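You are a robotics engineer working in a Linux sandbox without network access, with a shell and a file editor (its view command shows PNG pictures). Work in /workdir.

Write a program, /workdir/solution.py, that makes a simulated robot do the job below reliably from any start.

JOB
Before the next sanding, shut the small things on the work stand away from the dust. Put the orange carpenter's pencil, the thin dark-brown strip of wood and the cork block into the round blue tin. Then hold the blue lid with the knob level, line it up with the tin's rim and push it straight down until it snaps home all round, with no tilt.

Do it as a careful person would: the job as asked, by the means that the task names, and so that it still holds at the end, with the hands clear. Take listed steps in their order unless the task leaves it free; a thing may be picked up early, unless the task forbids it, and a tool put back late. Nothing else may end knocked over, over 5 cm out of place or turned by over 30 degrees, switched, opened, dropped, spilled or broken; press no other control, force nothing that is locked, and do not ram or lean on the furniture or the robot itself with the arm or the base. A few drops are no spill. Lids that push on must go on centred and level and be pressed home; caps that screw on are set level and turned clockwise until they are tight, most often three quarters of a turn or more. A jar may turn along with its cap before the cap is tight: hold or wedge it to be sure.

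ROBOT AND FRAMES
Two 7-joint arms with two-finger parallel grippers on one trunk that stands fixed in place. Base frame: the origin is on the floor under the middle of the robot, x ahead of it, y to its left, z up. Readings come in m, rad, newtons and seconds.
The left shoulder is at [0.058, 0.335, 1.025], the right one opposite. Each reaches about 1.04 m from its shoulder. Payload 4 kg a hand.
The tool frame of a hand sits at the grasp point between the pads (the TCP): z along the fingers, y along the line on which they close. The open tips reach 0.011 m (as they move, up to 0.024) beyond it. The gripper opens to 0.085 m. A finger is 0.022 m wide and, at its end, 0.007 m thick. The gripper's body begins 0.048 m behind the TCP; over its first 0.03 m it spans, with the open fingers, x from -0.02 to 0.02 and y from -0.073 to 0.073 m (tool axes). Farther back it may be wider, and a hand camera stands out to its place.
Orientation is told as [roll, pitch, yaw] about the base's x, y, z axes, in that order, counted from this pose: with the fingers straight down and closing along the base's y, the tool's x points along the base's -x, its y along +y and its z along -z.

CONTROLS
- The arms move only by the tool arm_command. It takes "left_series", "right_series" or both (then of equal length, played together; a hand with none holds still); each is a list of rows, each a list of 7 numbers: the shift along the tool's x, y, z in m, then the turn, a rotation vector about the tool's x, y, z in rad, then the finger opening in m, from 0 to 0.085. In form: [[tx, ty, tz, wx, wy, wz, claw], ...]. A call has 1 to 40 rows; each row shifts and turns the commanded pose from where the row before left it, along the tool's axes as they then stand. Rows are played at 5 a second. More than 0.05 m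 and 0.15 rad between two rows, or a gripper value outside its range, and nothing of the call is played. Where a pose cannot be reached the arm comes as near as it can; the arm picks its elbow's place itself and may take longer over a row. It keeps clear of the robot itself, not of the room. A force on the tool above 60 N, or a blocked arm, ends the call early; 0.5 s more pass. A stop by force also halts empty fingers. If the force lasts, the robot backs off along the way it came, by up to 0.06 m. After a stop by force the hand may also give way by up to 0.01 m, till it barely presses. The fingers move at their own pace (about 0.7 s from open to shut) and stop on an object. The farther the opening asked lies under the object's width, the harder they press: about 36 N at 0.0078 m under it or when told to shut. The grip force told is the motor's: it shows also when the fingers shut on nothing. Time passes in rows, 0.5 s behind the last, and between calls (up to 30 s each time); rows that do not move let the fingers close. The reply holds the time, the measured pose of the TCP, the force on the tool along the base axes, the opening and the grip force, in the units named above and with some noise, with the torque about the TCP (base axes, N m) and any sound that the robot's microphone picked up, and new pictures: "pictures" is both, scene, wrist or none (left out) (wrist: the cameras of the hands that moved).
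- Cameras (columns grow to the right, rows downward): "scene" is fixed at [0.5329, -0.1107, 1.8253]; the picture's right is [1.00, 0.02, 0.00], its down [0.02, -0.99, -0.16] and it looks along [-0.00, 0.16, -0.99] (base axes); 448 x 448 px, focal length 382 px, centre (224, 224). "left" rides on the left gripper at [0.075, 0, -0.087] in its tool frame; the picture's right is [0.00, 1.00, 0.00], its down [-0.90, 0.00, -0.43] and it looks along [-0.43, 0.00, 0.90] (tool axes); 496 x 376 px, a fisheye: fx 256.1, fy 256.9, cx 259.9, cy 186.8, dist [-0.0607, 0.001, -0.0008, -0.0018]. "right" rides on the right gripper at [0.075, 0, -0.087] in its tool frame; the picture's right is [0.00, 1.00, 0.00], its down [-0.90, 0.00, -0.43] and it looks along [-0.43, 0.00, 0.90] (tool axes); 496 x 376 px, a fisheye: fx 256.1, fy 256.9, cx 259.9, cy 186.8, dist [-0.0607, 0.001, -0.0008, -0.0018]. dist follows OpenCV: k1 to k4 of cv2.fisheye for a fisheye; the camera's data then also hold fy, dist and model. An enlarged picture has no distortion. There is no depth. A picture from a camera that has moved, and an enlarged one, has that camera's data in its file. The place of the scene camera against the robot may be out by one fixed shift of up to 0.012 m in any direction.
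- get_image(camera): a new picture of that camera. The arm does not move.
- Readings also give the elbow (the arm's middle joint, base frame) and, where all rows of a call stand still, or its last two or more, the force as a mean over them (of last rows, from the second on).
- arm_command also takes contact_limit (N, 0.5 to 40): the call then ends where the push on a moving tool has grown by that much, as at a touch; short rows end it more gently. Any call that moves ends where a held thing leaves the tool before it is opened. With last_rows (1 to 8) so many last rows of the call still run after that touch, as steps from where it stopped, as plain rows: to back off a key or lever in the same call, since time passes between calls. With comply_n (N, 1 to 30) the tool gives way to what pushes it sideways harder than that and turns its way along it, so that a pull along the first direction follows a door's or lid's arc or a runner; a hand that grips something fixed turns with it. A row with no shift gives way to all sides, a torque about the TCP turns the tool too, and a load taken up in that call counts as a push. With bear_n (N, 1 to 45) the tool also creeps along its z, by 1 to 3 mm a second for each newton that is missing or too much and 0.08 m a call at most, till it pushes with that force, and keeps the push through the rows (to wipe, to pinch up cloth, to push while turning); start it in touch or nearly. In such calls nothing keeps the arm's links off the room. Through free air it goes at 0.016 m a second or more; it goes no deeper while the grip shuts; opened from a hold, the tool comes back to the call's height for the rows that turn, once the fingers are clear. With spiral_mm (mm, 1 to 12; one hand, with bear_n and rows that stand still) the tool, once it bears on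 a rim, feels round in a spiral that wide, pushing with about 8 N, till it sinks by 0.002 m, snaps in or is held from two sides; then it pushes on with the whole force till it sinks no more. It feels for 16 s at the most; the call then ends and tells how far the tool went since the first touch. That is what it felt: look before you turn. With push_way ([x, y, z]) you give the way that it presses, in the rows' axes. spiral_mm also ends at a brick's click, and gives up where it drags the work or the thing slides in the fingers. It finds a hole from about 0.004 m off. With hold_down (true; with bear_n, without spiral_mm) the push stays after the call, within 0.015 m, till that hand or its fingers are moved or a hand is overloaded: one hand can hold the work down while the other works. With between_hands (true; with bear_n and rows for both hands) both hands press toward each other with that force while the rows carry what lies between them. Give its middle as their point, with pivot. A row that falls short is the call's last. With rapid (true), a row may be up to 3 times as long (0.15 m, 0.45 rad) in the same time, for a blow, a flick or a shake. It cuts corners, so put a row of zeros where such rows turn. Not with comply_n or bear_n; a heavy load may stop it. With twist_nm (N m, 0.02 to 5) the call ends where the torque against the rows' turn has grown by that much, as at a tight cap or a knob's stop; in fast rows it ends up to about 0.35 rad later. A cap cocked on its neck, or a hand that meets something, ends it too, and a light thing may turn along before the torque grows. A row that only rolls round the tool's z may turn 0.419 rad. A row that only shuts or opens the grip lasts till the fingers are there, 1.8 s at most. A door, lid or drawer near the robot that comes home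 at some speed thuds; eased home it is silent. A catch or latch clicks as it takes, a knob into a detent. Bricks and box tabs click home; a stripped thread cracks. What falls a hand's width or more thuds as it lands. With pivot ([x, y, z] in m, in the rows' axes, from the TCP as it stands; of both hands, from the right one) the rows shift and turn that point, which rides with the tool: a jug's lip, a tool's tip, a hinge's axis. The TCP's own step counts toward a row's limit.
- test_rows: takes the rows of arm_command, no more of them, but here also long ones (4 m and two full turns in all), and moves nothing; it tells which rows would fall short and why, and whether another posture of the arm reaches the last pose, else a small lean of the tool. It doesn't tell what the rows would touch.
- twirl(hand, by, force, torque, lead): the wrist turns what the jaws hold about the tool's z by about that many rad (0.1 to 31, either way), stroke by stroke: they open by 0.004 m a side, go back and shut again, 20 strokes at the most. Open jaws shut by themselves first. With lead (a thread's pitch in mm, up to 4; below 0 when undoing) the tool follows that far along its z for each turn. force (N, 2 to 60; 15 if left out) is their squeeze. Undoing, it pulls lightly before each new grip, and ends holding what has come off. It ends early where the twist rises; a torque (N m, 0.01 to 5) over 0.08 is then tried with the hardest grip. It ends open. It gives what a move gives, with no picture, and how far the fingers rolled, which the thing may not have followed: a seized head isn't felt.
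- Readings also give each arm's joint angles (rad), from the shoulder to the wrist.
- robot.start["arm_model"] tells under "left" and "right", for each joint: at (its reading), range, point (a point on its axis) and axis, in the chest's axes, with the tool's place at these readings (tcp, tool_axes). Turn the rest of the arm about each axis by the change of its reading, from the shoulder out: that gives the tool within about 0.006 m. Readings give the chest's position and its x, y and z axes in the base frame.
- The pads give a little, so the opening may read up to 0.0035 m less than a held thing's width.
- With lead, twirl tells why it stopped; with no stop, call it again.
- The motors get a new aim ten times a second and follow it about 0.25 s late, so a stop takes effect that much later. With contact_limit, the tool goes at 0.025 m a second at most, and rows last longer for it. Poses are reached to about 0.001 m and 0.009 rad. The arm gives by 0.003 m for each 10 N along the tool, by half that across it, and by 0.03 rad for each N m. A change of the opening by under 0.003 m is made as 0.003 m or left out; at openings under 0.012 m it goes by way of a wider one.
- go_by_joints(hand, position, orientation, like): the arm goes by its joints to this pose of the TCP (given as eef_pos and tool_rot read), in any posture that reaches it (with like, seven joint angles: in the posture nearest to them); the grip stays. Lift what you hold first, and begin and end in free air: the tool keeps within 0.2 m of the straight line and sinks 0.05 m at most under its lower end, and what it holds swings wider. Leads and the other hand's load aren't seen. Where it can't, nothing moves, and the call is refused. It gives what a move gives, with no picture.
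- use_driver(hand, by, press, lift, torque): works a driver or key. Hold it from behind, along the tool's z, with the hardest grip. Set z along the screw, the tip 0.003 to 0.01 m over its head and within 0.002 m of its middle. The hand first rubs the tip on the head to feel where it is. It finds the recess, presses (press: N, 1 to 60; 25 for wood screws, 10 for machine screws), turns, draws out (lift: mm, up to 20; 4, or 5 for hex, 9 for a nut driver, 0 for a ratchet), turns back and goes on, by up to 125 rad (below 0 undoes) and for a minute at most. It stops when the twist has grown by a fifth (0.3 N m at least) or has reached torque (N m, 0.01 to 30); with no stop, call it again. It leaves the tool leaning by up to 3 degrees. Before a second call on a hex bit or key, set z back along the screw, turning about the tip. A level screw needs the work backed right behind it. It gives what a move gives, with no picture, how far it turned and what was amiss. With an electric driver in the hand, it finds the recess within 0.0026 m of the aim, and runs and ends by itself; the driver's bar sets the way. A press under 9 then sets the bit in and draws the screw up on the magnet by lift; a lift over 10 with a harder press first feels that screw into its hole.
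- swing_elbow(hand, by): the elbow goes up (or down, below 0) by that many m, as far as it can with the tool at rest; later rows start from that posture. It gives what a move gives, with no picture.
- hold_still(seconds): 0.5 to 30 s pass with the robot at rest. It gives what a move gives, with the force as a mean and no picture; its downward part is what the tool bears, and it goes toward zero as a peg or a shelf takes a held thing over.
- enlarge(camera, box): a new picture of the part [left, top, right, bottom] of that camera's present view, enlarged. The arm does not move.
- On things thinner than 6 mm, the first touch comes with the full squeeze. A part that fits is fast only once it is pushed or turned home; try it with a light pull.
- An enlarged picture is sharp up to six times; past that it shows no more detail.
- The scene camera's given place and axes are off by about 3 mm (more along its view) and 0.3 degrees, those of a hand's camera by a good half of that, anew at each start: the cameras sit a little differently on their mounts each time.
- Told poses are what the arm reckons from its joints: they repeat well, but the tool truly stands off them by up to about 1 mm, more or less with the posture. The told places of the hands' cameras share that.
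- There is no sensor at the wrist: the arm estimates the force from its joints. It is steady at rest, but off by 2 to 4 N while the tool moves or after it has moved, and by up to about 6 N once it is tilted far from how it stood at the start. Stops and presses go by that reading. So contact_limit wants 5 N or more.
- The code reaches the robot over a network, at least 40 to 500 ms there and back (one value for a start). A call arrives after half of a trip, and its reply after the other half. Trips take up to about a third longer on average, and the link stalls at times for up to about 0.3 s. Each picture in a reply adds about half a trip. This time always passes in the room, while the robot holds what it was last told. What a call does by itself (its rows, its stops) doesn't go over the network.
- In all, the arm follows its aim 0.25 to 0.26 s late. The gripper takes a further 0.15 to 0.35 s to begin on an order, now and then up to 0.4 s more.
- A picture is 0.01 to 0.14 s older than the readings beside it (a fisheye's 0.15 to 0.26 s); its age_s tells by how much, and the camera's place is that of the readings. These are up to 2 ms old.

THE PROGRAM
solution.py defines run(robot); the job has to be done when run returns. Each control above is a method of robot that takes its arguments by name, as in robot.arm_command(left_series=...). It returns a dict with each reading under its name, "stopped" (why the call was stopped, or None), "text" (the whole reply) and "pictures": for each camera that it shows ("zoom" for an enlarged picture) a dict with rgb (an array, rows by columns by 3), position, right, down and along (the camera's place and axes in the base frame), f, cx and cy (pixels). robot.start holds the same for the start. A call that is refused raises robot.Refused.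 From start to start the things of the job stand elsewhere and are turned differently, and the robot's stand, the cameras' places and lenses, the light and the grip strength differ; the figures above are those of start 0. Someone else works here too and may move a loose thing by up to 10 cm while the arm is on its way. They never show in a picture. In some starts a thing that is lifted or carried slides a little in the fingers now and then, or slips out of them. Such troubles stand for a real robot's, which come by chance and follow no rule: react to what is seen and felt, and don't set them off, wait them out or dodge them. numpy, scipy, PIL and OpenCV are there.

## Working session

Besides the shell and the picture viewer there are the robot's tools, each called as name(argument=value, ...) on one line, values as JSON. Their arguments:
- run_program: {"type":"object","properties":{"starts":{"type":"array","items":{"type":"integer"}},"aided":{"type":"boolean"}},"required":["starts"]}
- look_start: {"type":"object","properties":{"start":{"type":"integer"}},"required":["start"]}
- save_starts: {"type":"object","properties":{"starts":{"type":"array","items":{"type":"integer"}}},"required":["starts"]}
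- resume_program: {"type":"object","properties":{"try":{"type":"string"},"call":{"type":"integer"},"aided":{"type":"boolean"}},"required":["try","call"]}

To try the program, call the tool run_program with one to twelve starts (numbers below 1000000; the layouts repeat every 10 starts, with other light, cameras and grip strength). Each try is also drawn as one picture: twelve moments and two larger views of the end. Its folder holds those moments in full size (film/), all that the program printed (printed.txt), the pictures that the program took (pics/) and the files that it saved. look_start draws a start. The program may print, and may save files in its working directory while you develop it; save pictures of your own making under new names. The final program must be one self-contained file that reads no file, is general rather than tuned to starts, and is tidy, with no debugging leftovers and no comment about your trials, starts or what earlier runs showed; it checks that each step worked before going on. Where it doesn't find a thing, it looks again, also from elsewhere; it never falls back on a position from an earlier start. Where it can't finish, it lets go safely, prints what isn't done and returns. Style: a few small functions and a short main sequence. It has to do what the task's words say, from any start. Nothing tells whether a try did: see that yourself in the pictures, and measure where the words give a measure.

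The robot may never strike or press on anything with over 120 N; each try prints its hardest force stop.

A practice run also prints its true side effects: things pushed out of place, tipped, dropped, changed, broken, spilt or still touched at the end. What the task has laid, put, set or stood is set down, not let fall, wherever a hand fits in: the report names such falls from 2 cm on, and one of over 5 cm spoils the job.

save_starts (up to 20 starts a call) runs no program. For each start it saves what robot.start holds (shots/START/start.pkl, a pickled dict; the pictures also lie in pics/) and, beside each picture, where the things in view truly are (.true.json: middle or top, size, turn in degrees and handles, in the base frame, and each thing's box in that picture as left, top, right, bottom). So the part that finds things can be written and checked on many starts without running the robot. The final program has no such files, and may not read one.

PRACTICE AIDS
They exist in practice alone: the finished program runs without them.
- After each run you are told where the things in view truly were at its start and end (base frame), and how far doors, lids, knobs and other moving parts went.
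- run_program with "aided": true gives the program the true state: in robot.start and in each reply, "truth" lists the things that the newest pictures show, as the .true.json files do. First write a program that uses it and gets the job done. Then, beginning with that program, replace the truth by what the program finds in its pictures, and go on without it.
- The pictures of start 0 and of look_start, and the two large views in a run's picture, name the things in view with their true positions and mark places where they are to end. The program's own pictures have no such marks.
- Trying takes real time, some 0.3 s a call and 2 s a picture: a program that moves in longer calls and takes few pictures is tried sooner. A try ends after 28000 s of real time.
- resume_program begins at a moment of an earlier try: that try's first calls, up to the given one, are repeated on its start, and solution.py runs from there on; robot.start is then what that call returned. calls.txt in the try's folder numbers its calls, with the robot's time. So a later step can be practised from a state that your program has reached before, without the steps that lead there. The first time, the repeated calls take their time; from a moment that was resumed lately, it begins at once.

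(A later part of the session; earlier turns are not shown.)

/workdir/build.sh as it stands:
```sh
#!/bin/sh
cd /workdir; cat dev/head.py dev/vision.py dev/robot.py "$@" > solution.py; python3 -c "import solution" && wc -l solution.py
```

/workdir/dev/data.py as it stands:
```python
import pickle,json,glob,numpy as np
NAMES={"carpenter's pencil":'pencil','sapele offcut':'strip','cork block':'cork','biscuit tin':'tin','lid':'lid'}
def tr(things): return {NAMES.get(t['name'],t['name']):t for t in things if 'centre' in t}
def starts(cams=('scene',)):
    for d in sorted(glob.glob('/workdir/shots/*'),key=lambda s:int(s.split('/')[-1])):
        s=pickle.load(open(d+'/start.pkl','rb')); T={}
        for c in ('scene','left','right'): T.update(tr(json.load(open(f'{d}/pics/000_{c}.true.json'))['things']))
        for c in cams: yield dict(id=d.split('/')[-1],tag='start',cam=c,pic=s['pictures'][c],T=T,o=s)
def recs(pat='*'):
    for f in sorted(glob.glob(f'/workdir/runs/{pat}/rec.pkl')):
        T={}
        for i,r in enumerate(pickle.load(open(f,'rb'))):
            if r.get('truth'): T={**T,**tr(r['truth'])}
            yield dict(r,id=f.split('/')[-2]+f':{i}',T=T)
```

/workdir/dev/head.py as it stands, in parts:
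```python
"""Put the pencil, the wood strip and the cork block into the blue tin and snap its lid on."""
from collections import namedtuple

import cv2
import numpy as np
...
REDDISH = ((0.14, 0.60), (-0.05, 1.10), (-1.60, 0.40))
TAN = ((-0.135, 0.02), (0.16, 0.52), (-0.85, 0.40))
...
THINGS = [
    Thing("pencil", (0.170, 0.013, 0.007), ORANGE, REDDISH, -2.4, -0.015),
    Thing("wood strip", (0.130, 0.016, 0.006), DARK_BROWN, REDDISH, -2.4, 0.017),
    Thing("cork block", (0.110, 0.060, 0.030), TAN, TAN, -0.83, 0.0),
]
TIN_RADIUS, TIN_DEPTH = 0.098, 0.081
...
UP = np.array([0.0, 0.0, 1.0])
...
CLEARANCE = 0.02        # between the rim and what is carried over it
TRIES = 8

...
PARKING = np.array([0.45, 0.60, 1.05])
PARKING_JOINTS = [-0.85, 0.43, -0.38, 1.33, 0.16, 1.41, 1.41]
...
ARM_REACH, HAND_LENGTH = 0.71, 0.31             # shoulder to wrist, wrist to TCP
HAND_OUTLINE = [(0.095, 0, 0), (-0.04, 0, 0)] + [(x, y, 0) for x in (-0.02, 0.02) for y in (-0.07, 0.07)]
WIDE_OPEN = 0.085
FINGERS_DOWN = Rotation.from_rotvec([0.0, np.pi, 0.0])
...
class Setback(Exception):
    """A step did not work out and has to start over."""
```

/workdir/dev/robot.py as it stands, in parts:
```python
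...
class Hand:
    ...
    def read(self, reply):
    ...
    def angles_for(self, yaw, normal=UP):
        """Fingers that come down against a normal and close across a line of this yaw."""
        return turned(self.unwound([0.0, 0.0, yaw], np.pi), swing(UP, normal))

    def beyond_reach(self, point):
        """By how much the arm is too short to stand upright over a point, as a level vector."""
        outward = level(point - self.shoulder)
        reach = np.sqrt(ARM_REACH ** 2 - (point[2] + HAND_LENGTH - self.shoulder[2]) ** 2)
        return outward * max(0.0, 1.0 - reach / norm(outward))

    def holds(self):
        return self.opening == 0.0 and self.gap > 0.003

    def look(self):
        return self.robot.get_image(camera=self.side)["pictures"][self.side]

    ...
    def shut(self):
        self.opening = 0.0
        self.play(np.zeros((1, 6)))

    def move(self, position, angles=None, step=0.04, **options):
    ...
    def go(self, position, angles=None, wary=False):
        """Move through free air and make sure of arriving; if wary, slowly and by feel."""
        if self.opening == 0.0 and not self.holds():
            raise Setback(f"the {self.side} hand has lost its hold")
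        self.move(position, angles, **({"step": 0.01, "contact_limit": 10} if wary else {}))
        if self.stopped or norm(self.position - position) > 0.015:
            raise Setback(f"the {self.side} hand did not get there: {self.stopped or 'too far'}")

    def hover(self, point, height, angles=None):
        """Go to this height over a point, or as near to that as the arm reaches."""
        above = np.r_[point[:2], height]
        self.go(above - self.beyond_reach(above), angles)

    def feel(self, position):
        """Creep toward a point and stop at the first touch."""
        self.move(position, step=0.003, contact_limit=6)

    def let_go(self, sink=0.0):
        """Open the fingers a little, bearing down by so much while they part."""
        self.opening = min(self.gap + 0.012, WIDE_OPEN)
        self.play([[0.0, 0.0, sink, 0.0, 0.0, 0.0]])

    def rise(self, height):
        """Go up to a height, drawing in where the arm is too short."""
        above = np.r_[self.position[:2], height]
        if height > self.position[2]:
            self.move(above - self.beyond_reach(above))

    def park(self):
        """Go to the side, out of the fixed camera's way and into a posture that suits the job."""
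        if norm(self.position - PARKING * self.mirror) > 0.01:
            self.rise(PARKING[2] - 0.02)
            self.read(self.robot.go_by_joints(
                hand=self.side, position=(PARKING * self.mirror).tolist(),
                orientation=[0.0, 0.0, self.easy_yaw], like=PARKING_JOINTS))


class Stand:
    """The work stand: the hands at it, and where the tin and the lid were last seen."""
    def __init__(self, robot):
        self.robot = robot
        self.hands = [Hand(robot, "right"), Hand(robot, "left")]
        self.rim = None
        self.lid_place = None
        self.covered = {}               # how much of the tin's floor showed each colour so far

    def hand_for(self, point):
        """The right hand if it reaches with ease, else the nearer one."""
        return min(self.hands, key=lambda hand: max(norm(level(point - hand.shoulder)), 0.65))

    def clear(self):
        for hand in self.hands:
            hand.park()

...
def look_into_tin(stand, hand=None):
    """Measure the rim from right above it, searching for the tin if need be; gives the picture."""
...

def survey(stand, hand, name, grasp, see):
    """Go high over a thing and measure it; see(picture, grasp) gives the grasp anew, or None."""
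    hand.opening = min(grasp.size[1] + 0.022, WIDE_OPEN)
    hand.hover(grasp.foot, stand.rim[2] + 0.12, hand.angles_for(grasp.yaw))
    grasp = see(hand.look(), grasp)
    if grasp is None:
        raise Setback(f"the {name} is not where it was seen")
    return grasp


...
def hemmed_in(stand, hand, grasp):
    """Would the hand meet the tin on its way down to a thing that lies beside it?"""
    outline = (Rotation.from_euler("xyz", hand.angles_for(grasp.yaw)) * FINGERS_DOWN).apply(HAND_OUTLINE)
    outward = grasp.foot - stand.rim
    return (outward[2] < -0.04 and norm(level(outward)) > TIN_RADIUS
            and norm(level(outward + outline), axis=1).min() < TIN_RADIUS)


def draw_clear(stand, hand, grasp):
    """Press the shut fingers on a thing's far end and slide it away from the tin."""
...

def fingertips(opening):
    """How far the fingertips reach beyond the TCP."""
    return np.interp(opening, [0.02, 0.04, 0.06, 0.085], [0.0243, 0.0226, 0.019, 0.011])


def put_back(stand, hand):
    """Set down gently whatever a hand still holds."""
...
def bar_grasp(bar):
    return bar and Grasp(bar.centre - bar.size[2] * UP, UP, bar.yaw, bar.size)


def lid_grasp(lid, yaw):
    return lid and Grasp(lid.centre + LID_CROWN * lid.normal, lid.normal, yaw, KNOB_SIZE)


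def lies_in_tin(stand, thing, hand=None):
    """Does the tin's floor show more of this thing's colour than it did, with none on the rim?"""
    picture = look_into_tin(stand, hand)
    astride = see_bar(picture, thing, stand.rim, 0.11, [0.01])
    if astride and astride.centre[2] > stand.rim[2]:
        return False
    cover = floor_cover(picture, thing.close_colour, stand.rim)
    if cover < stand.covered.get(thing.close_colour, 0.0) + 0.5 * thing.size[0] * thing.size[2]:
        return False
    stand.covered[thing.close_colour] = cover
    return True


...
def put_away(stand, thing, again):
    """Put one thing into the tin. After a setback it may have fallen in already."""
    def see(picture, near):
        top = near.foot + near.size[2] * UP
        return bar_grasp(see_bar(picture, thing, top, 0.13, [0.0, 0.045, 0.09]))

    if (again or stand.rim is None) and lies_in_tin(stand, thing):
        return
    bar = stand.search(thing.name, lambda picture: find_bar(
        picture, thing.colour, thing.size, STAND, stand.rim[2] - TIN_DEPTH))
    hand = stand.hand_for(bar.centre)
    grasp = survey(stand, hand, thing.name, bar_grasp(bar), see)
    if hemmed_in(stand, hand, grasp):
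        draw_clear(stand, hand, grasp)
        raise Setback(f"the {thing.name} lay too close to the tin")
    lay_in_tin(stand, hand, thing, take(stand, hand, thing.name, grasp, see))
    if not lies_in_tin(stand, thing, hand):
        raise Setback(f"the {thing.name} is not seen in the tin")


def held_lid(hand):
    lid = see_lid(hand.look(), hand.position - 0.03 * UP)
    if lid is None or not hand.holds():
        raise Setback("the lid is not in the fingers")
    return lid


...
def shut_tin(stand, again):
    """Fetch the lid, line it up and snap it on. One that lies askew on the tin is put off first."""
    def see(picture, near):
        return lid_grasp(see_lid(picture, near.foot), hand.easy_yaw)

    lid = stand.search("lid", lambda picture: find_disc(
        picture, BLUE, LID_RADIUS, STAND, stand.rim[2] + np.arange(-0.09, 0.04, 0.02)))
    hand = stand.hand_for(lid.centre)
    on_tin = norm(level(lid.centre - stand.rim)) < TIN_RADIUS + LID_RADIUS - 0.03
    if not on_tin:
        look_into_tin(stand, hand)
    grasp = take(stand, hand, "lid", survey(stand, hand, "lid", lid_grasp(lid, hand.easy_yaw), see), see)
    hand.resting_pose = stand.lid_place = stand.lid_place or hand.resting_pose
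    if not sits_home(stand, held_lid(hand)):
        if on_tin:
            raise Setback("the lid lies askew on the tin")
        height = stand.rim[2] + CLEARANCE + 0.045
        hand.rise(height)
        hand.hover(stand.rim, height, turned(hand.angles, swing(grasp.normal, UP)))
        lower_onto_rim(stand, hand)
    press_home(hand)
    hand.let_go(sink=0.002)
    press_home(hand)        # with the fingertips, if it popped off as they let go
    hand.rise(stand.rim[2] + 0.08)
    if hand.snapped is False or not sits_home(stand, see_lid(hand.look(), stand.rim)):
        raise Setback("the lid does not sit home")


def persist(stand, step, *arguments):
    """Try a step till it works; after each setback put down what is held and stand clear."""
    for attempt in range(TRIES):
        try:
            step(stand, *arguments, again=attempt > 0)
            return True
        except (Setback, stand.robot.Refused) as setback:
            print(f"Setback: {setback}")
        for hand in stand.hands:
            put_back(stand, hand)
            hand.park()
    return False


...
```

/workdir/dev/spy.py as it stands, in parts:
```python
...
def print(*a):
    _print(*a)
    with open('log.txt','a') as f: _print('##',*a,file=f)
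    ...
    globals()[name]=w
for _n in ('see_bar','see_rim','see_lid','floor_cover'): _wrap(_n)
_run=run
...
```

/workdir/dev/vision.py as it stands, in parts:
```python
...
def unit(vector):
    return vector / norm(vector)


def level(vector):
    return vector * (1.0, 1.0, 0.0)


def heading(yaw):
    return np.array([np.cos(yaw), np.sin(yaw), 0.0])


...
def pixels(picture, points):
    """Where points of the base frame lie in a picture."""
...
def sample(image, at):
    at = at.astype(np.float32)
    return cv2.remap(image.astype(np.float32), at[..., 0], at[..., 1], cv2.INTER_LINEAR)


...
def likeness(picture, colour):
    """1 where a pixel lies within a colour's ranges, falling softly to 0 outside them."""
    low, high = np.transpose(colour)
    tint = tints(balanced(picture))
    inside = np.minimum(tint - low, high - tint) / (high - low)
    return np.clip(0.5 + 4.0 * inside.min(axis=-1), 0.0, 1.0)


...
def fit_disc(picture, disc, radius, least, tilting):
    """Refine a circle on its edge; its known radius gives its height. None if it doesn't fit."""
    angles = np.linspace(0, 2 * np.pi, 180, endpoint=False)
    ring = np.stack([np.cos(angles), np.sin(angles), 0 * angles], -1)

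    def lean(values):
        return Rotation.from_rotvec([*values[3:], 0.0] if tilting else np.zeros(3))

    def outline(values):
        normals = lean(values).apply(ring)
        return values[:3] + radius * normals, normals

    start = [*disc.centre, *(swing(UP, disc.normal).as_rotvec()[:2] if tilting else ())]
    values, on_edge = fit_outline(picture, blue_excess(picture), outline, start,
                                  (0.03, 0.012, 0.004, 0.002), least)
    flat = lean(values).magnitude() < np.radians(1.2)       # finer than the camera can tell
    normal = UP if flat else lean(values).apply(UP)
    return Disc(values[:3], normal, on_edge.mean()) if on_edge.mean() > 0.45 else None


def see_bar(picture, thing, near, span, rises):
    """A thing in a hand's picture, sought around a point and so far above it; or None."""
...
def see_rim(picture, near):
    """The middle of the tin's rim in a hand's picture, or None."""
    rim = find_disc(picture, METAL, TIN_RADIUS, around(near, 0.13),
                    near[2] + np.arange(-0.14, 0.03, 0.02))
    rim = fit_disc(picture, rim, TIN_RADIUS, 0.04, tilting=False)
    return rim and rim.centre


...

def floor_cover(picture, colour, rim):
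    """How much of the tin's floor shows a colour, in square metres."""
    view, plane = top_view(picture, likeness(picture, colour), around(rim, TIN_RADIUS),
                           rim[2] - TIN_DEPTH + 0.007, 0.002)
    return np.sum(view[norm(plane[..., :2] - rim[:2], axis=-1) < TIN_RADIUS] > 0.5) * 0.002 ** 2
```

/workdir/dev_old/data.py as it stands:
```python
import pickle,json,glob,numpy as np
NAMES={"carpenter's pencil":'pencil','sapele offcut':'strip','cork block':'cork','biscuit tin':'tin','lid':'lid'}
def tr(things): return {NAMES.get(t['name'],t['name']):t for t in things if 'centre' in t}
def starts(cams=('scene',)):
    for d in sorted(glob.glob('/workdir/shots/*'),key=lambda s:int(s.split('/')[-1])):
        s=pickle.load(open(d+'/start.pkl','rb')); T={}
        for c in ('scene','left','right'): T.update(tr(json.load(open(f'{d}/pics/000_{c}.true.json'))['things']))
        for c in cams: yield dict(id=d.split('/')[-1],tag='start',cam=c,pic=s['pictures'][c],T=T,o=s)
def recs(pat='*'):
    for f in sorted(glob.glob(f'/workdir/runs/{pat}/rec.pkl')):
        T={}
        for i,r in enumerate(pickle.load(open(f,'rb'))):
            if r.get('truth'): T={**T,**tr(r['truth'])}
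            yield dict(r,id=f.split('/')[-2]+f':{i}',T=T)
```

```bash
cd /workdir && for d in 013_start22 014_start26; do grep -E "draw_clear|T pencil|T tin|##|floor_cover|see_bar" runs/$d/log.txt | cut -c1-165 | sed -n 1,48p; echo; done
```

```text
        T pencil [0.516, -0.03, 0.777] -144.0 0
        T tin [0.44, 0.05, 0.816] 180.0 0
        = see_bar None
        = floor_cover 0.0
        = see_bar [ 0.5152 -0.0276  0.7782] 0.618 [0.17  0.013 0.007] 0.9625
11 82 r shut<draw_clear<put_away [0.518, -0.0257, 0.9796] [0.0, 0.002, -2.515] F [-1.5, -0.7, -1.3] g 0.0
12 84 r draw_clear<put_away [0.573, 0.0095, 0.979] [0.0, 0.002, 2.841] F [-0.3, -0.2, -0.9] g 0.0
13 93 r feel<draw_clear<put_away [0.5736, 0.0094, 0.7923] [0.0, 0.003, 2.843] F [0.3, -0.9, 0.3] g 0.0 stopped in row 37 (right hand): the force on the tool changed 
        T pencil [0.517, -0.029, 0.78] -144.0 14
14 99 r draw_clear<put_away [0.6515, -0.0022, 0.7804] [-0.005, 0.005, 2.845] F [-3.3, 1.6, 7.5] g 0.0
        T pencil [0.544, -0.052, 0.78] -125.0 90
15 100 r rise<draw_clear<put_away [0.6524, -0.0045, 0.9131] [-0.002, -0.002, 2.845] F [-0.7, 0.4, 0.0] g 0.0
## Setback: the pencil lay too close to the tin
        = see_bar None
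        = floor_cover 0.0
        = see_bar [ 0.5416 -0.0515  0.7921] 0.9585 [0.17  0.007 0.013] 0.9625
26 134 r shut<draw_clear<put_away [0.5406, -0.0496, 0.9774] [0.002, -0.005, -2.23] F [-0.3, 1.0, -1.1] g 0.0
27 138 r draw_clear<put_away [0.5089, -0.1049, 0.9767] [-0.009, -0.004, 1.995] F [0.5, 1.0, -0.3] g 0.0
28 146 r feel<draw_clear<put_away [0.5088, -0.1047, 0.8241] [-0.007, -0.002, 1.997] F [-0.2, 0.2, 1.1] g 0.0 stopped in row 33 (right hand): the force on the tool ch
        T pencil [0.544, -0.052, 0.78] -125.0 91
29 151 r draw_clear<put_away [0.5715, -0.1514, 0.7798] [-0.007, -0.003, 1.999] F [-2.2, 2.1, 1.8] g 0.0
        T pencil [0.553, -0.058, 0.777] -125.0 168
30 153 r rise<draw_clear<put_away [0.5719, -0.1519, 0.918] [-0.003, -0.003, 1.997] F [-0.8, 0.0, -0.2] g 0.0
## Setback: the pencil lay too close to the tin
        = see_bar None
        = floor_cover 0.0
        = see_bar [ 0.5511 -0.0557  0.7906] 0.9508 [0.17  0.013 0.007] 0.9125
41 186 r shut<draw_clear<put_away [0.5527, -0.0526, 0.9779] [-0.003, 0.0, -2.236] F [0.2, 0.2, -0.2] g 0.0
42 190 r draw_clear<put_away [0.514, -0.1122, 0.9788] [0.005, -0.002, 2.002] F [0.4, 0.7, -0.7] g 0.0
43 198 r feel<draw_clear<put_away [0.5144, -0.1132, 0.8191] [0.007, 0.0, 2.004] F [-0.5, 0.1, -0.3] g 0.0 stopped in row 33 (right hand): the force on the tool chang
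44 203 r draw_clear<put_away [0.5756, -0.1566, 0.7796] [0.005, -0.004, 2.009] F [-5.2, 2.3, 9.8] g 0.0
        T pencil [0.561, -0.063, 0.779] -128.0 90
45 205 r rise<draw_clear<put_away [0.5761, -0.1597, 0.9146] [0.004, -0.002, 2.005] F [1.0, 0.4, -0.8] g 0.0
## Setback: the pencil lay too close to the tin
        = see_bar None
        = floor_cover 0.0
        = see_bar [ 0.5587 -0.0618  0.792 ] 0.9148 [0.17  0.007 0.013] 1.0
56 239 r shut<draw_clear<put_away [0.5621, -0.0557, 0.9806] [-0.002, -0.002, -2.232] F [-0.1, 0.9, -0.5] g 0.0
57 244 r draw_clear<put_away [0.5234, -0.1128, 0.9805] [-0.003, 0.003, 2.049] F [0.2, -0.4, 0.9] g 0.0
58 251 r feel<draw_clear<put_away [0.5242, -0.1129, 0.8236] [-0.002, 0.004, 2.053] F [1.1, 0.6, 2.1] g 0.0 stopped in row 33 (right hand): the force on the tool chan
        T pencil [0.561, -0.063, 0.779] -128.0 91
59 256 r draw_clear<put_away [0.5876, -0.1582, 0.7798] [-0.002, -0.002, 2.049] F [-2.6, 1.3, 5.1] g 0.0
        T pencil [0.568, -0.068, 0.777] -128.0 12
60 258 r rise<draw_clear<put_away [0.5886, -0.1597, 0.9159] [-0.003, 0.0, 2.046] F [-0.3, 0.2, -0.1] g 0.0
## Setback: the pencil lay too close to the tin
        = see_bar None
        = floor_cover 0.0
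        = see_bar [ 0.5652 -0.068   0.7867] 0.9104 [0.17  0.013 0.007] 0.9875

        T pencil [0.529, 0.008, 0.777] -152.0 12
        T tin [0.44, 0.1, 0.816] 180.0 0
        = see_bar None
        = floor_cover 0.0
        = see_bar [0.5266 0.0093 0.7882] 0.4877 [0.17  0.013 0.007] 0.9875
13 85 r shut<draw_clear<put_away [0.5241, 0.0101, 0.9796] [0.0, -0.004, -2.646] F [0.0, 0.4, 1.4] g 0.0
14 87 r draw_clear<put_away [0.5884, 0.0383, 0.9795] [-0.002, 0.0, 2.751] F [-1.4, 0.9, 1.8] g 0.0
15 96 r feel<draw_clear<put_away [0.5897, 0.0388, 0.7926] [-0.002, 0.002, 2.752] F [1.0, -2.1, 1.9] g 0.0 stopped in row 38 (right hand): the force on the tool chang
        T pencil [0.529, 0.009, 0.777] -152.0 12
16 101 r draw_clear<put_away [0.667, 0.023, 0.7816] [-0.005, 0.002, 2.752] F [-2.9, 1.3, 5.0] g 0.0
        T pencil [0.533, 0.005, 0.776] -150.0 12
17 103 r rise<draw_clear<put_away [0.6438, 0.008, 0.9163] [-0.004, 0.002, 2.752] F [-0.2, -0.2, 1.2] g 0.0
## Setback: the pencil lay too close to the tin
        = see_bar None
        = floor_cover 0.0
        = see_bar [0.5296 0.0064 0.7879] 0.5281 [0.17  0.013 0.007] 1.0
28 135 r shut<draw_clear<put_away [0.5289, 0.0068, 0.9802] [0.002, -0.002, -2.581] F [0.9, -0.2, -0.1] g 0.0
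29 138 r draw_clear<put_away [0.5903, 0.0381, 0.9805] [0.002, -0.003, 2.753] F [-1.1, 0.1, 0.4] g 0.0
30 147 r feel<draw_clear<put_away [0.5903, 0.0379, 0.7924] [0.002, -0.002, 2.754] F [-0.8, -0.3, 2.7] g 0.0 stopped in row 39 (right hand): the force on the tool cha
        T pencil [0.532, 0.005, 0.777] -150.0 12
31 152 r draw_clear<put_away [0.6692, 0.0226, 0.7802] [0.0, -0.002, 2.754] F [-7.5, 0.0, 8.3] g 0.0
        T pencil [0.555, -0.019, 0.781] -132.0 89
32 154 r rise<draw_clear<put_away [0.6451, 0.0077, 0.9156] [0.002, -0.002, 2.754] F [-0.3, 0.4, -0.1] g 0.0
## Setback: the pencil lay too close to the tin
        = see_bar None
        = floor_cover 0.0
        = see_bar [ 0.5518 -0.0199  0.7942] 0.8279 [0.17  0.007 0.013] 1.0
43 186 r shut<draw_clear<put_away [0.5508, -0.0195, 0.9804] [0.0, 0.0, -2.308] F [-1.9, -0.6, 0.2] g 0.0
44 190 r draw_clear<put_away [0.5132, -0.0686, 0.9805] [-0.005, 0.0, 1.993] F [-1.4, 0.7, 0.8] g 0.0
45 197 r feel<draw_clear<put_away [0.5133, -0.0681, 0.8261] [-0.004, 0.0, 1.995] F [-0.6, 0.3, 1.0] g 0.0 stopped in row 32 (right hand): the force on the tool chang
        T pencil [0.555, -0.019, 0.78] -133.0 89
46 202 r draw_clear<put_away [0.5759, -0.1166, 0.7919] [-0.004, -0.002, 1.995] F [-1.9, 1.1, 0.8] g 0.0
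        T pencil [0.561, -0.024, 0.778] -133.0 168
47 204 r rise<draw_clear<put_away [0.5759, -0.1161, 0.9214] [-0.003, 0.002, 1.99] F [-1.1, -0.6, -0.7] g 0.0
## Setback: the pencil lay too close to the tin
        = see_bar None
        = floor_cover 0.0
        = see_bar [ 0.5584 -0.0247  0.7912] 0.8165 [0.17  0.013 0.007] 0.9375
        = see_bar [ 0.5576 -0.0261  0.7944] 0.8122 [0.17  0.013 0.007] 0.925
        T pencil [0.56, -0.023, 0.778] -133.0 168
        T pencil [0.56, -0.023, 0.902] -133.0 168
        T pencil [0.431, 0.113, 0.901] -137.0 168
        T pencil [0.431, 0.114, 0.901] -137.0 168
        = see_bar [0.4264 0.1114 0.904 ] 0.7659 [0.17  0.013 0.007] 0.75
        T pencil [0.432, 0.114, 0.902] -137.0 168
        T pencil [0.432, 0.115, 0.799] -137.0 168
        T pencil [0.43, 0.112, 0.781] -137.0 180
        = see_bar [0.4264 0.1082 0.8625] 0.7402 [0.17  0.007 0.013] 0.85
```

```bash
cd /workdir && cat > dev/t8.py <<'E'
import sys,time; sys.path.insert(0,'dev')
from data import *
exec(open('dev/head.py').read()+open('dev/vision.py').read())
np.set_printoptions(precision=2,suppress=True,linewidth=170)
a=np.linspace(0,2*np.pi,240); RING=np.c_[np.cos(a),np.sin(a),0*a]
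def cr(picture,colour,rim,w):
    spokes = RING[:, None] * (TIN_RADIUS + np.linspace(-w, w, 13))[:, None]
    return sample(likeness(picture, colour), pixels(picture, rim + spokes)).min(axis=1).max()
S={}
for r in recs(sys.argv[1]):
    if not r['tag'].startswith('look<look_into_tin'): continue
    pic=r['pic'];T=r['T']; c=np.array(T['tin']['centre']);c[2]=.859
    rim=see_rim(pic,c)
    if rim is None: continue
    st=[]
    for k in ('pencil','strip','cork'):
        if k in T and norm((T[k]['centre']-c)[:2])<.1: st.append(k[0]+('^' if T[k]['centre'][2]>.83 else '|' if 60<T[k]['tilt']<120 else ''))
    S.setdefault(''.join(st),[]).append([cr(pic,col,rim,w) for w in (.003,.005) for col in (REDDISH,TAN)])
for k,v in sorted(S.items()): v=np.array(v); print(f'{k:8}',len(v),v.min(0),v.max(0))
E
python3 dev/t8.py '01[0134]*'; python3 -c "
import json
for t in json.load(open('shots/0/pics/000_scene.true.json'))['things']:
    if 'centre' in t: print(t['name'],t['centre'],t['size'],t['yaw'])"
```

```text
         69 [0. 0. 0. 0.] [0.07 0.   0.04 0.  ]
c|       1 [0.   0.   0.01 0.  ] [0.   0.   0.01 0.  ]
p        23 [0. 0. 0. 0.] [0.06 0.   0.04 0.  ]
p^       2 [1. 0. 1. 0.] [1. 0. 1. 0.]
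ps       13 [0. 0. 0. 0.] [0.07 0.   0.04 0.  ]
psc      27 [0. 0. 0. 0.] [0.38 0.   0.12 0.  ]
s        31 [0. 0. 0. 0.] [0.06 0.   0.05 0.  ]
sc       1 [0.21 0.   0.01 0.  ] [0.21 0.   0.01 0.  ]
carpenter's pencil [0.662, -0.12, 0.759] [0.17, 0.013, 0.007] -172.0
sapele offcut [0.675, -0.22, 0.759] [0.13, 0.016, 0.006] -176.0
cork block [0.699, 0.272, 0.771] [0.11, 0.06, 0.03] -85.0
biscuit tin [0.44, 0.1, 0.816] [0.196, 0.196, 0.085] 180.0Traceback (most recent call last):
  File "<string>", line 4, in <module>
    if 'centre' in t: print(t['name'],t['centre'],t['size'],t['yaw'])
                                                  ~^^^^^^^^
KeyError: 'size'
```

```bash
cd /workdir && python3 -c "
import json
for t in json.load(open('shots/0/pics/000_scene.true.json'))['things']:
    if 'size' in t and 'centre' in t: print(t['name'],t['centre'],t['size'],t['yaw'])" | tail -8; python3 -c "
from PIL import Image
Image.open('shots/0/pics/000_scene.png').resize((896,896),Image.LANCZOS).save('pics/a.png')
Image.open('runs/010_start0/pics/004_scene.png').resize((896,896),Image.LANCZOS).save('pics/a.png')"
```

```text
carpenter's pencil [0.662, -0.12, 0.759] [0.17, 0.013, 0.007] -172.0
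sapele offcut [0.675, -0.22, 0.759] [0.13, 0.016, 0.006] -176.0
cork block [0.699, 0.272, 0.771] [0.11, 0.06, 0.03] -85.0
biscuit tin [0.44, 0.1, 0.816] [0.196, 0.196, 0.085] 180.0
lid [0.45, -0.15, 0.791] [0.202, 0.202, 0.034] 180.0
long MDF board [0.45, -0.14, 0.765] [0.98, 0.205, 0.018] -79.0
120 grit sanding disc [0.545, 0.325, 0.757] [0.076, 0.076, 0.002] -160.0
orbital sander [0.464, -0.367, 0.841] [0.125, 0.168, 0.133] -100.0
```

View /workdir/pics/a.png

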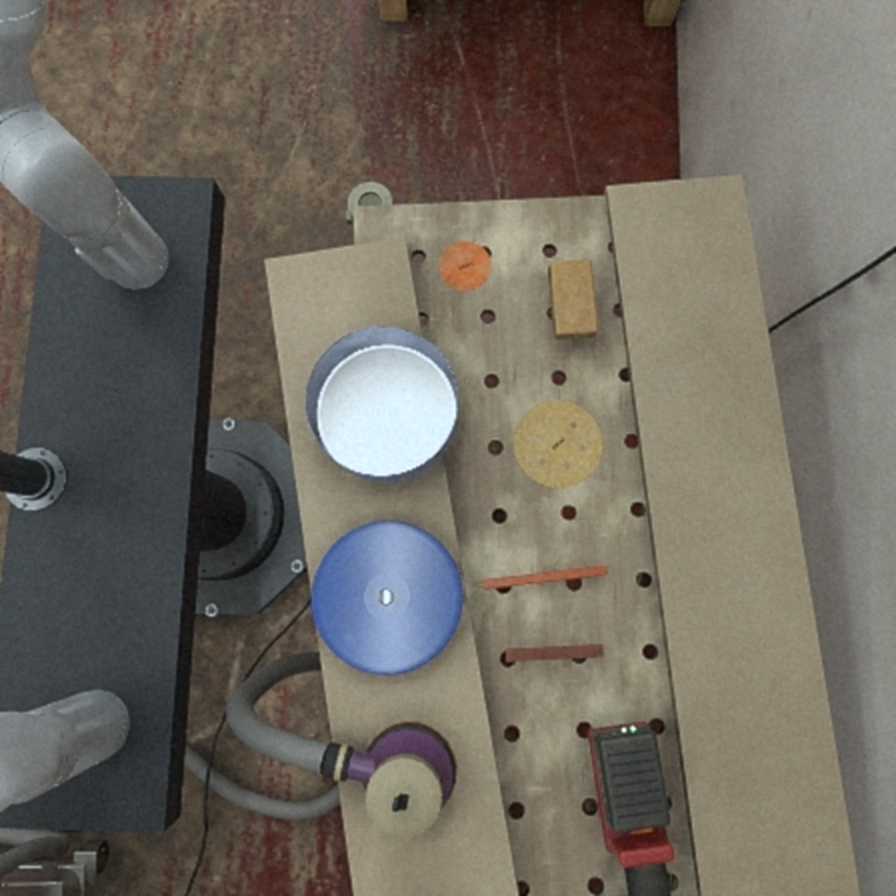

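```bash
cd /workdir && python3 - <<'E'
v=open('dev/vision.py').read()
v=v.replace('''def heading(yaw):
    return np.array([np.cos(yaw), np.sin(yaw), 0.0])
''','''def heading(yaw):
    return np.stack([np.cos(yaw), np.sin(yaw), 0.0 * yaw], -1)
''')
v=v.replace('''    angles = np.linspace(0, 2 * np.pi, 180, endpoint=False)
    ring = np.stack([np.cos(angles), np.sin(angles), 0 * angles], -1)

''','''    ring = heading(np.radians(np.arange(0, 360, 2)))

''')
v=v.replace('''def floor_cover''','''def hides_rim(picture, colour, rim):
    """Does anything of this colour lie across the tin's rim?"""
    radii = TIN_RADIUS + np.linspace(-0.004, 0.004, 13)
    spokes = rim + heading(np.radians(np.arange(360)))[:, None] * radii[:, None]
    return np.any(sample(likeness(picture, colour), pixels(picture, spokes)).min(axis=1) > 0.6)


def floor_cover''')
open('dev/vision.py','w').write(v)

r=open('dev/robot.py').read()
def rep(a,b):
    global r
    assert r.count(a)==1,a
    r=r.replace(a,b)
a=r.index('def survey('); b=r.index('def fingertips')
r=r[:a]+'''def slide_tin(stand, goal):
    """Dip the open fingers into the tin and tow it by its wall to another place."""
    hand, shift = stand.hand_for(stand.rim), level(goal - stand.rim)
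    dip = stand.rim - 0.01 * UP
    hand.opening = WIDE_OPEN
    hand.hover(dip, stand.rim[2] + 0.06, hand.angles_for(np.arctan2(shift[1], shift[0])))
    hand.go(dip, wary=True)
    hand.go(dip + shift + TOWING_SLACK * unit(shift), wary=True)
    hand.go(dip + shift)
    hand.rise(stand.rim[2] + 0.06)
    stand.rim = stand.rim + shift


def make_room(stand, hand, grasp):
    """Slide the tin aside if the hand would meet it on its way down to a thing beside it."""
    outward = grasp.foot - stand.rim
    outline = (Rotation.from_euler("xyz", hand.angles_for(grasp.yaw)) * FINGERS_DOWN).apply(HAND_OUTLINE)
    overlap = TIN_RADIUS - norm(level(outward + outline), axis=1).min()
    if overlap > 0.0 and outward[2] < -0.03 and norm(level(outward)) > TIN_RADIUS:
        stand.tin_place = stand.rim if stand.tin_place is None else stand.tin_place
        aside = level(stand.rim - stand.tin_place) - (overlap + 0.01) * unit(level(outward))
        slide_tin(stand, stand.tin_place + aside * min(1.0, 0.075 / norm(aside)))
        raise Setback("the tin stood in the way")


def survey(stand, hand, grasp, see):
    """Go high over a thing and measure it; see(picture, grasp) gives the grasp anew, or None."""
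    hand.opening = WIDE_OPEN
    hand.hover(grasp.foot, stand.rim[2] + 0.12, hand.angles_for(grasp.yaw))
    return see(hand.look(), grasp)


def take(stand, hand, name, grasp, see):
    """Come down on a thing, look at it once more, feel for what it lies on and shut the fingers."""
    if grasp is None:
        raise Setback(f"the {name} is not where it was seen")
    _, width, height = grasp.size
    hand.opening = min(width + 0.022, WIDE_OPEN)
    axis = unit(grasp.normal - hand.beyond_reach(grasp.foot + 0.05 * UP) / HAND_LENGTH)
    angles, ready = hand.angles_for(grasp.yaw, axis), (height + 0.04) * axis
    hand.hover(grasp.foot + ready, stand.rim[2] + 0.10, angles)
    hand.go(grasp.foot + ready, angles, wary=True)

    closer = see(hand.look(), grasp)
    if (closer is None or norm(level(closer.foot - grasp.foot)) > 0.02
            or abs(np.sin(closer.yaw - grasp.yaw)) > 0.15):
        raise Setback(f"the {name} has moved")
    hand.go(closer.foot + ready, angles)
    overshoot = 0.006 if closer.foot[2] > stand.rim[2] - 0.025 else 0.045     # no floor on the rim
    hand.feel(closer.foot + (fingertips(hand.opening) - overshoot) * axis)
    hand.move(hand.position + (fingertips(width) - fingertips(hand.opening) + 0.1 * height) * axis)
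    hand.shut()
    if not hand.holds() or min(abs(hand.gap - width), abs(hand.gap - height)) > 0.005:
        hand.let_go()
        raise Setback(f"the fingers did not get hold of the {name}")
    hand.resting_pose = hand.position, hand.angles
    return closer


'''+r[b:]
rep('''        self.lid_place = None
''','''        self.tin_place = None           # where the rim was before the tin was slid aside
        self.lid_place = None           # the pose in which the lid was first taken
''')
rep('''    astride = see_bar(picture, thing, stand.rim, 0.11, [0.01])
    if astride and astride.centre[2] > stand.rim[2]:
        return False
    cover = floor_cover(picture, thing.close_colour, stand.rim)
    if cover < stand.covered.get(thing.close_colour, 0.0) + 0.5 * thing.size[0] * thing.size[2]:
        return False
''','''    cover = floor_cover(picture, thing.close_colour, stand.rim)
    least = stand.covered.get(thing.close_colour, 0.0) + 0.5 * thing.size[0] * thing.size[2]
    if cover < least or hides_rim(picture, thing.close_colour, stand.rim):
        return False
''')
rep('''    grasp = survey(stand, hand, thing.name, bar_grasp(bar), see)
    if hemmed_in(stand, hand, grasp):
        draw_clear(stand, hand, grasp)
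        raise Setback(f"the {thing.name} lay too close to the tin")
''','''    grasp = survey(stand, hand, bar_grasp(bar), see)
    make_room(stand, hand, grasp or bar_grasp(bar))
''')
rep('''    grasp = take(stand, hand, "lid", survey(stand, hand, "lid", lid_grasp(lid, hand.easy_yaw), see), see)
''','''    grasp = take(stand, hand, "lid", survey(stand, hand, lid_grasp(lid, hand.easy_yaw), see), see)
''')
rep('''def held_lid(''','''def return_tin(stand, again):
    """Slide the tin back, if it was slid aside."""
    if stand.tin_place is not None:
        look_into_tin(stand)
        if norm(level(stand.rim - stand.tin_place)) > 0.01:
            slide_tin(stand, stand.tin_place)
            look_into_tin(stand)
        if norm(level(stand.rim - stand.tin_place)) > 0.02:
            raise Setback("the tin is not back in its place")


def held_lid(''')
a=r.index('def persist(')
r=r[:a]+'''def persist(stand, step):
    """Try a step till it works; after each setback put down what is held and stand clear."""
    for attempt in range(TRIES):
        try:
            step(stand, again=attempt > 0)
            return True
        except (Setback, stand.robot.Refused) as setback:
            print(f"Setback: {setback}")
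        for hand in stand.hands:
            put_back(stand, hand)
            hand.park()
    return False


def run(robot):
    stand = Stand(robot)
    steps = [(f"the {thing.name} in the tin", partial(put_away, thing=thing)) for thing in THINGS]
    steps += [("the tin in its place", return_tin), ("the lid snapped on", shut_tin)]
    while steps and persist(stand, steps[0][1]):
        print(f"Done: {steps.pop(0)[0]}")
    for goal, _ in steps:
        print(f"Not done: {goal}")
    stand.clear()
'''
open('dev/robot.py','w').write(r)
h=open('dev/head.py').read()
h=h.replace("from collections import namedtuple\n","from collections import namedtuple\nfrom functools import partial\n")
h=h.replace("TRIES = 8","TOWING_SLACK = 0.072    # from the tin's middle to where the open fingers meet its wall\nTRIES = 8")
h=h.replace('''HAND_OUTLINE = [(0.095, 0, 0), (-0.04, 0, 0)] + [(x, y, 0) for x in (-0.02, 0.02) for y in (-0.07, 0.07)]''','''HAND_OUTLINE = np.array([[-20, -70, 0], [20, -70, 0], [95, 0, 0], [20, 70, 0], [-20, 70, 0]]) / 1000''')
open('dev/head.py','w').write(h)
E
sed -i "s/'see_bar','see_rim','see_lid','floor_cover'/'see_bar','see_rim','see_lid','floor_cover','hides_rim'/" dev/spy.py; ./build.sh dev/spy.py
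```

```text
788 solution.py
```

resume_program(try="011_start22", call=20, aided=true)

```text
start 22: the program ran to its end; ended at 369 s after 125 calls; force stops 0; side effects: none; picture: runs/015_start22/film.png
truly, at the start (base frame, m): carpenter's pencil middle [0.662, -0.17, 0.759], turned -172.0 degrees; biscuit tin top [0.44, 0.05, 0.778], turned 180.0 degrees; sapele offcut middle [0.695, -0.276, 0.759], turned -117.0 degrees; cork block middle [0.7, 0.25, 0.771], turned 180.0 degrees; biscuit tin middle [0.44, 0.05, 0.816], turned 180.0 degrees; orbital sander switch middle [0.48, -0.42, 0.92], turned to 0.1 degrees (shut 0.0, open 50.0); lid middle [0.45, -0.2, 0.791], turned 180.0 degrees; orbital sander middle [0.464, -0.417, 0.841], turned -100.0 degrees; long MDF board middle [0.45, -0.19, 0.765], turned -79.0 degrees; 120 grit sanding disc middle [0.545, 0.275, 0.757], turned -160.0 degrees
truly, at the end (base frame, m): carpenter's pencil middle [0.433, 0.062, 0.781], turned -138.0 degrees; biscuit tin top [0.443, 0.05, 0.778], turned 175.0 degrees; sapele offcut middle [0.451, 0.039, 0.781], turned -138.0 degrees; cork block middle [0.439, 0.054, 0.8], turned 132.0 degrees; biscuit tin middle [0.443, 0.05, 0.816], turned 175.0 degrees; orbital sander switch middle [0.48, -0.42, 0.92], turned to -0.0 degrees (shut 0.0, open 50.0); orbital sander middle [0.464, -0.417, 0.841], turned -101.0 degrees; 120 grit sanding disc middle [0.475, -0.755, 0.757], turned -140.0 degrees; 180 grit sanding disc middle [0.6, -0.76, 0.757], turned 180.0 degrees; cordless work light switch middle [0.796, -0.61, 0.842], turned to -0.0 degrees (shut 0.0, open 50.0); work light's battery pack release key middle [0.774, -0.475, 0.802], turned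 to -0.0 degrees (shut 0.0, open 14.0); cordless work light middle [0.786, -0.549, 0.796], turned -171.0 degrees; work light's battery pack middle [0.765, -0.417, 0.799], turned -171.0 degrees; 120 grit sanding disc middle [0.545, 0.275, 0.757], turned -160.0 degrees
truly, parts that move: orbital sander switch turns from 0 (shut) to 50 (open) degrees: 0.1 at the start, 0 to 0.1 on the way, -0 at the end; cordless work light switch turns from 0 (shut) to 50 (open) degrees: -0 at the start, -0 to -0 on the way, -0 at the end; work light's battery pack release key turns from 0 (shut) to 14 (open) degrees: -0 at the start, -0 to -0 on the way, -0 at the end
Setback: the tin stood in the way
Done: the pencil in the tin
Done: the wood strip in the tin
Done: the cork block in the tin
Setback: the right hand did not get there: too far
Done: the tin in its place
Done: the lid snapped on
```

```bash
cd /workdir && grep -E "slide_tin|T tin|##|press_home|lower_onto|see_lid" runs/015_start22/log.txt | cut -c1-175
```

```text
        T tin [0.44, 0.05, 0.816] 180.0 0
11 85 r go<hover<slide_tin [0.4379, 0.0512, 0.9191] [-0.002, 0.002, -0.803] F [0.0, -0.4, -0.7] g 0.0852
12 89 r go<slide_tin<make_room [0.438, 0.0511, 0.8486] [-0.002, 0.001, -0.806] F [-0.2, 0.3, 0.5] g 0.0852
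13 95 r go<slide_tin<make_room [0.3402, 0.1539, 0.8501] [0.003, 0.007, -0.806] F [1.3, -1.0, -1.2] g 0.0852
        T tin [0.387, 0.104, 0.816] 176.0 0
14 97 r go<slide_tin<make_room [0.3905, 0.1005, 0.849] [0.003, 0.007, -0.806] F [-0.5, 0.7, 0.1] g 0.0852
15 100 r rise<slide_tin<make_room [0.391, 0.0998, 0.9177] [0.003, 0.007, -0.806] F [-0.2, 0.7, -0.7] g 0.0852
## Setback: the tin stood in the way
## Done: the pencil in the tin
## Done: the wood strip in the tin
## Done: the cork block in the tin
## Setback: the right hand did not get there: too far
90 292 r go<hover<slide_tin [0.3862, 0.1052, 0.9188] [0.005, 0.003, -0.789] F [-0.9, 0.5, -0.2] g 0.0852
91 296 r go<slide_tin<return_tin [0.3847, 0.1055, 0.8485] [0.005, 0.003, -0.793] F [0.4, 0.6, 0.0] g 0.0852
92 303 r go<slide_tin<return_tin [0.4889, -0.0002, 0.8481] [0.005, 0.005, -0.793] F [-1.8, 3.0, 1.5] g 0.0852
        T tin [0.442, 0.05, 0.816] 175.0 0
93 304 r go<slide_tin<return_tin [0.4386, 0.0505, 0.8477] [0.005, -0.002, -0.792] F [2.0, 0.0, 0.0] g 0.0852
94 306 r rise<slide_tin<return_tin [0.4389, 0.0503, 0.9187] [0.007, 0.004, -0.792] F [-0.6, -0.1, -0.5] g 0.0852
## Done: the tin in its place
        = see_lid [ 0.4474 -0.1991  0.783 ] [0. 0. 1.] 1.0
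        = see_lid [ 0.4477 -0.1996  0.7855] [0. 0. 1.] 0.8611
        = see_lid [ 0.4462 -0.1984  0.7858] [0. 0. 1.] 0.7444
        = see_lid [0.438  0.0525 0.8908] [0. 0. 1.] 0.7444
115 350 r go<line_up<lower_onto_rim [0.4423, 0.0499, 0.9115] [0.002, 0.004, -2.246] F [0.2, 0.6, -1.4] g 0.0213
        = see_lid [0.4403 0.0509 0.8798] [0. 0. 1.] 0.7389
117 354 r feel<lower_onto_rim<shut_tin [0.4425, 0.0502, 0.89] [0.004, 0.004, -2.246] F [-1.1, -0.7, 0.6] g 0.0213 stopped in row 10 (right hand): the force on the tool changed
        T tin [0.443, 0.05, 0.816] 175.0 0
118 355 r press_home<shut_tin [0.4425, 0.0502, 0.8899] [0.004, 0.004, -2.246] F [-1.3, -1.2, 3.3] g 0.0213
119 356 r press_home<shut_tin [0.4426, 0.0504, 0.8897] [0.004, 0.005, -2.246] F [-1.8, -1.8, 6.6] g 0.0213
120 357 r press_home<shut_tin [0.4424, 0.0502, 0.8889] [0.004, 0.005, -2.246] F [-2.5, -2.4, 8.4] g 0.0213 heard: snap
        = see_lid [0.4405 0.0507 0.856 ] [0. 0. 1.] 0.8667
## Done: the lid snapped on
```

```bash
cd /workdir && python3 - <<'E'
r=open('dev/robot.py').read()
def rep(a,b):
    global r
    assert r.count(a)==1,a
    r=r.replace(a,b)
rep('''        if norm(self.position - PARKING * self.mirror) > 0.01:
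            self.rise(PARKING[2] - 0.02)
            self.read(self.robot.go_by_joints(
                hand=self.side, position=(PARKING * self.mirror).tolist(),
                orientation=[0.0, 0.0, self.easy_yaw], like=PARKING_JOINTS))
''','''        place, angles = PARKING * self.mirror, [0.0, 0.0, self.easy_yaw]
        if norm(self.position - place) > 0.01:
            self.rise(place[2] - 0.02)
            try:
                self.read(self.robot.go_by_joints(hand=self.side, position=place.tolist(),
                                                  orientation=angles, like=PARKING_JOINTS))
            except self.robot.Refused:
                self.move(place, angles)
''')
rep('''    if stand.tin_place is not None:
        look_into_tin(stand)
        if norm(level(stand.rim - stand.tin_place)) > 0.01:
            slide_tin(stand, stand.tin_place)
            look_into_tin(stand)
        if norm(level(stand.rim - stand.tin_place)) > 0.02:
            raise Setback("the tin is not back in its place")
''','''    if stand.tin_place is not None:
        stand.clear()
        hand = stand.hand_for(stand.tin_place)
        look_into_tin(stand, hand)
        slide_tin(stand, hand, stand.tin_place)
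        look_into_tin(stand, hand)
        if norm(level(stand.rim - stand.tin_place)) > 0.02:
            raise Setback("the tin is not back in its place")
''')
rep('''def slide_tin(stand, goal):''','''def slide_tin(stand, hand, goal):''')
rep('''    hand, shift = stand.hand_for(stand.rim), level(goal - stand.rim)
    dip = stand.rim - 0.01 * UP
''','''    dip, shift = stand.rim - 0.01 * UP, level(goal - stand.rim)
''')
rep("slide_tin(stand, stand.tin_place + aside","slide_tin(stand, hand, stand.tin_place + aside")
open('dev/robot.py','w').write(r)
E
./build.sh dev/spy.py dev/drop.py
```

```text
815 solution.py
```

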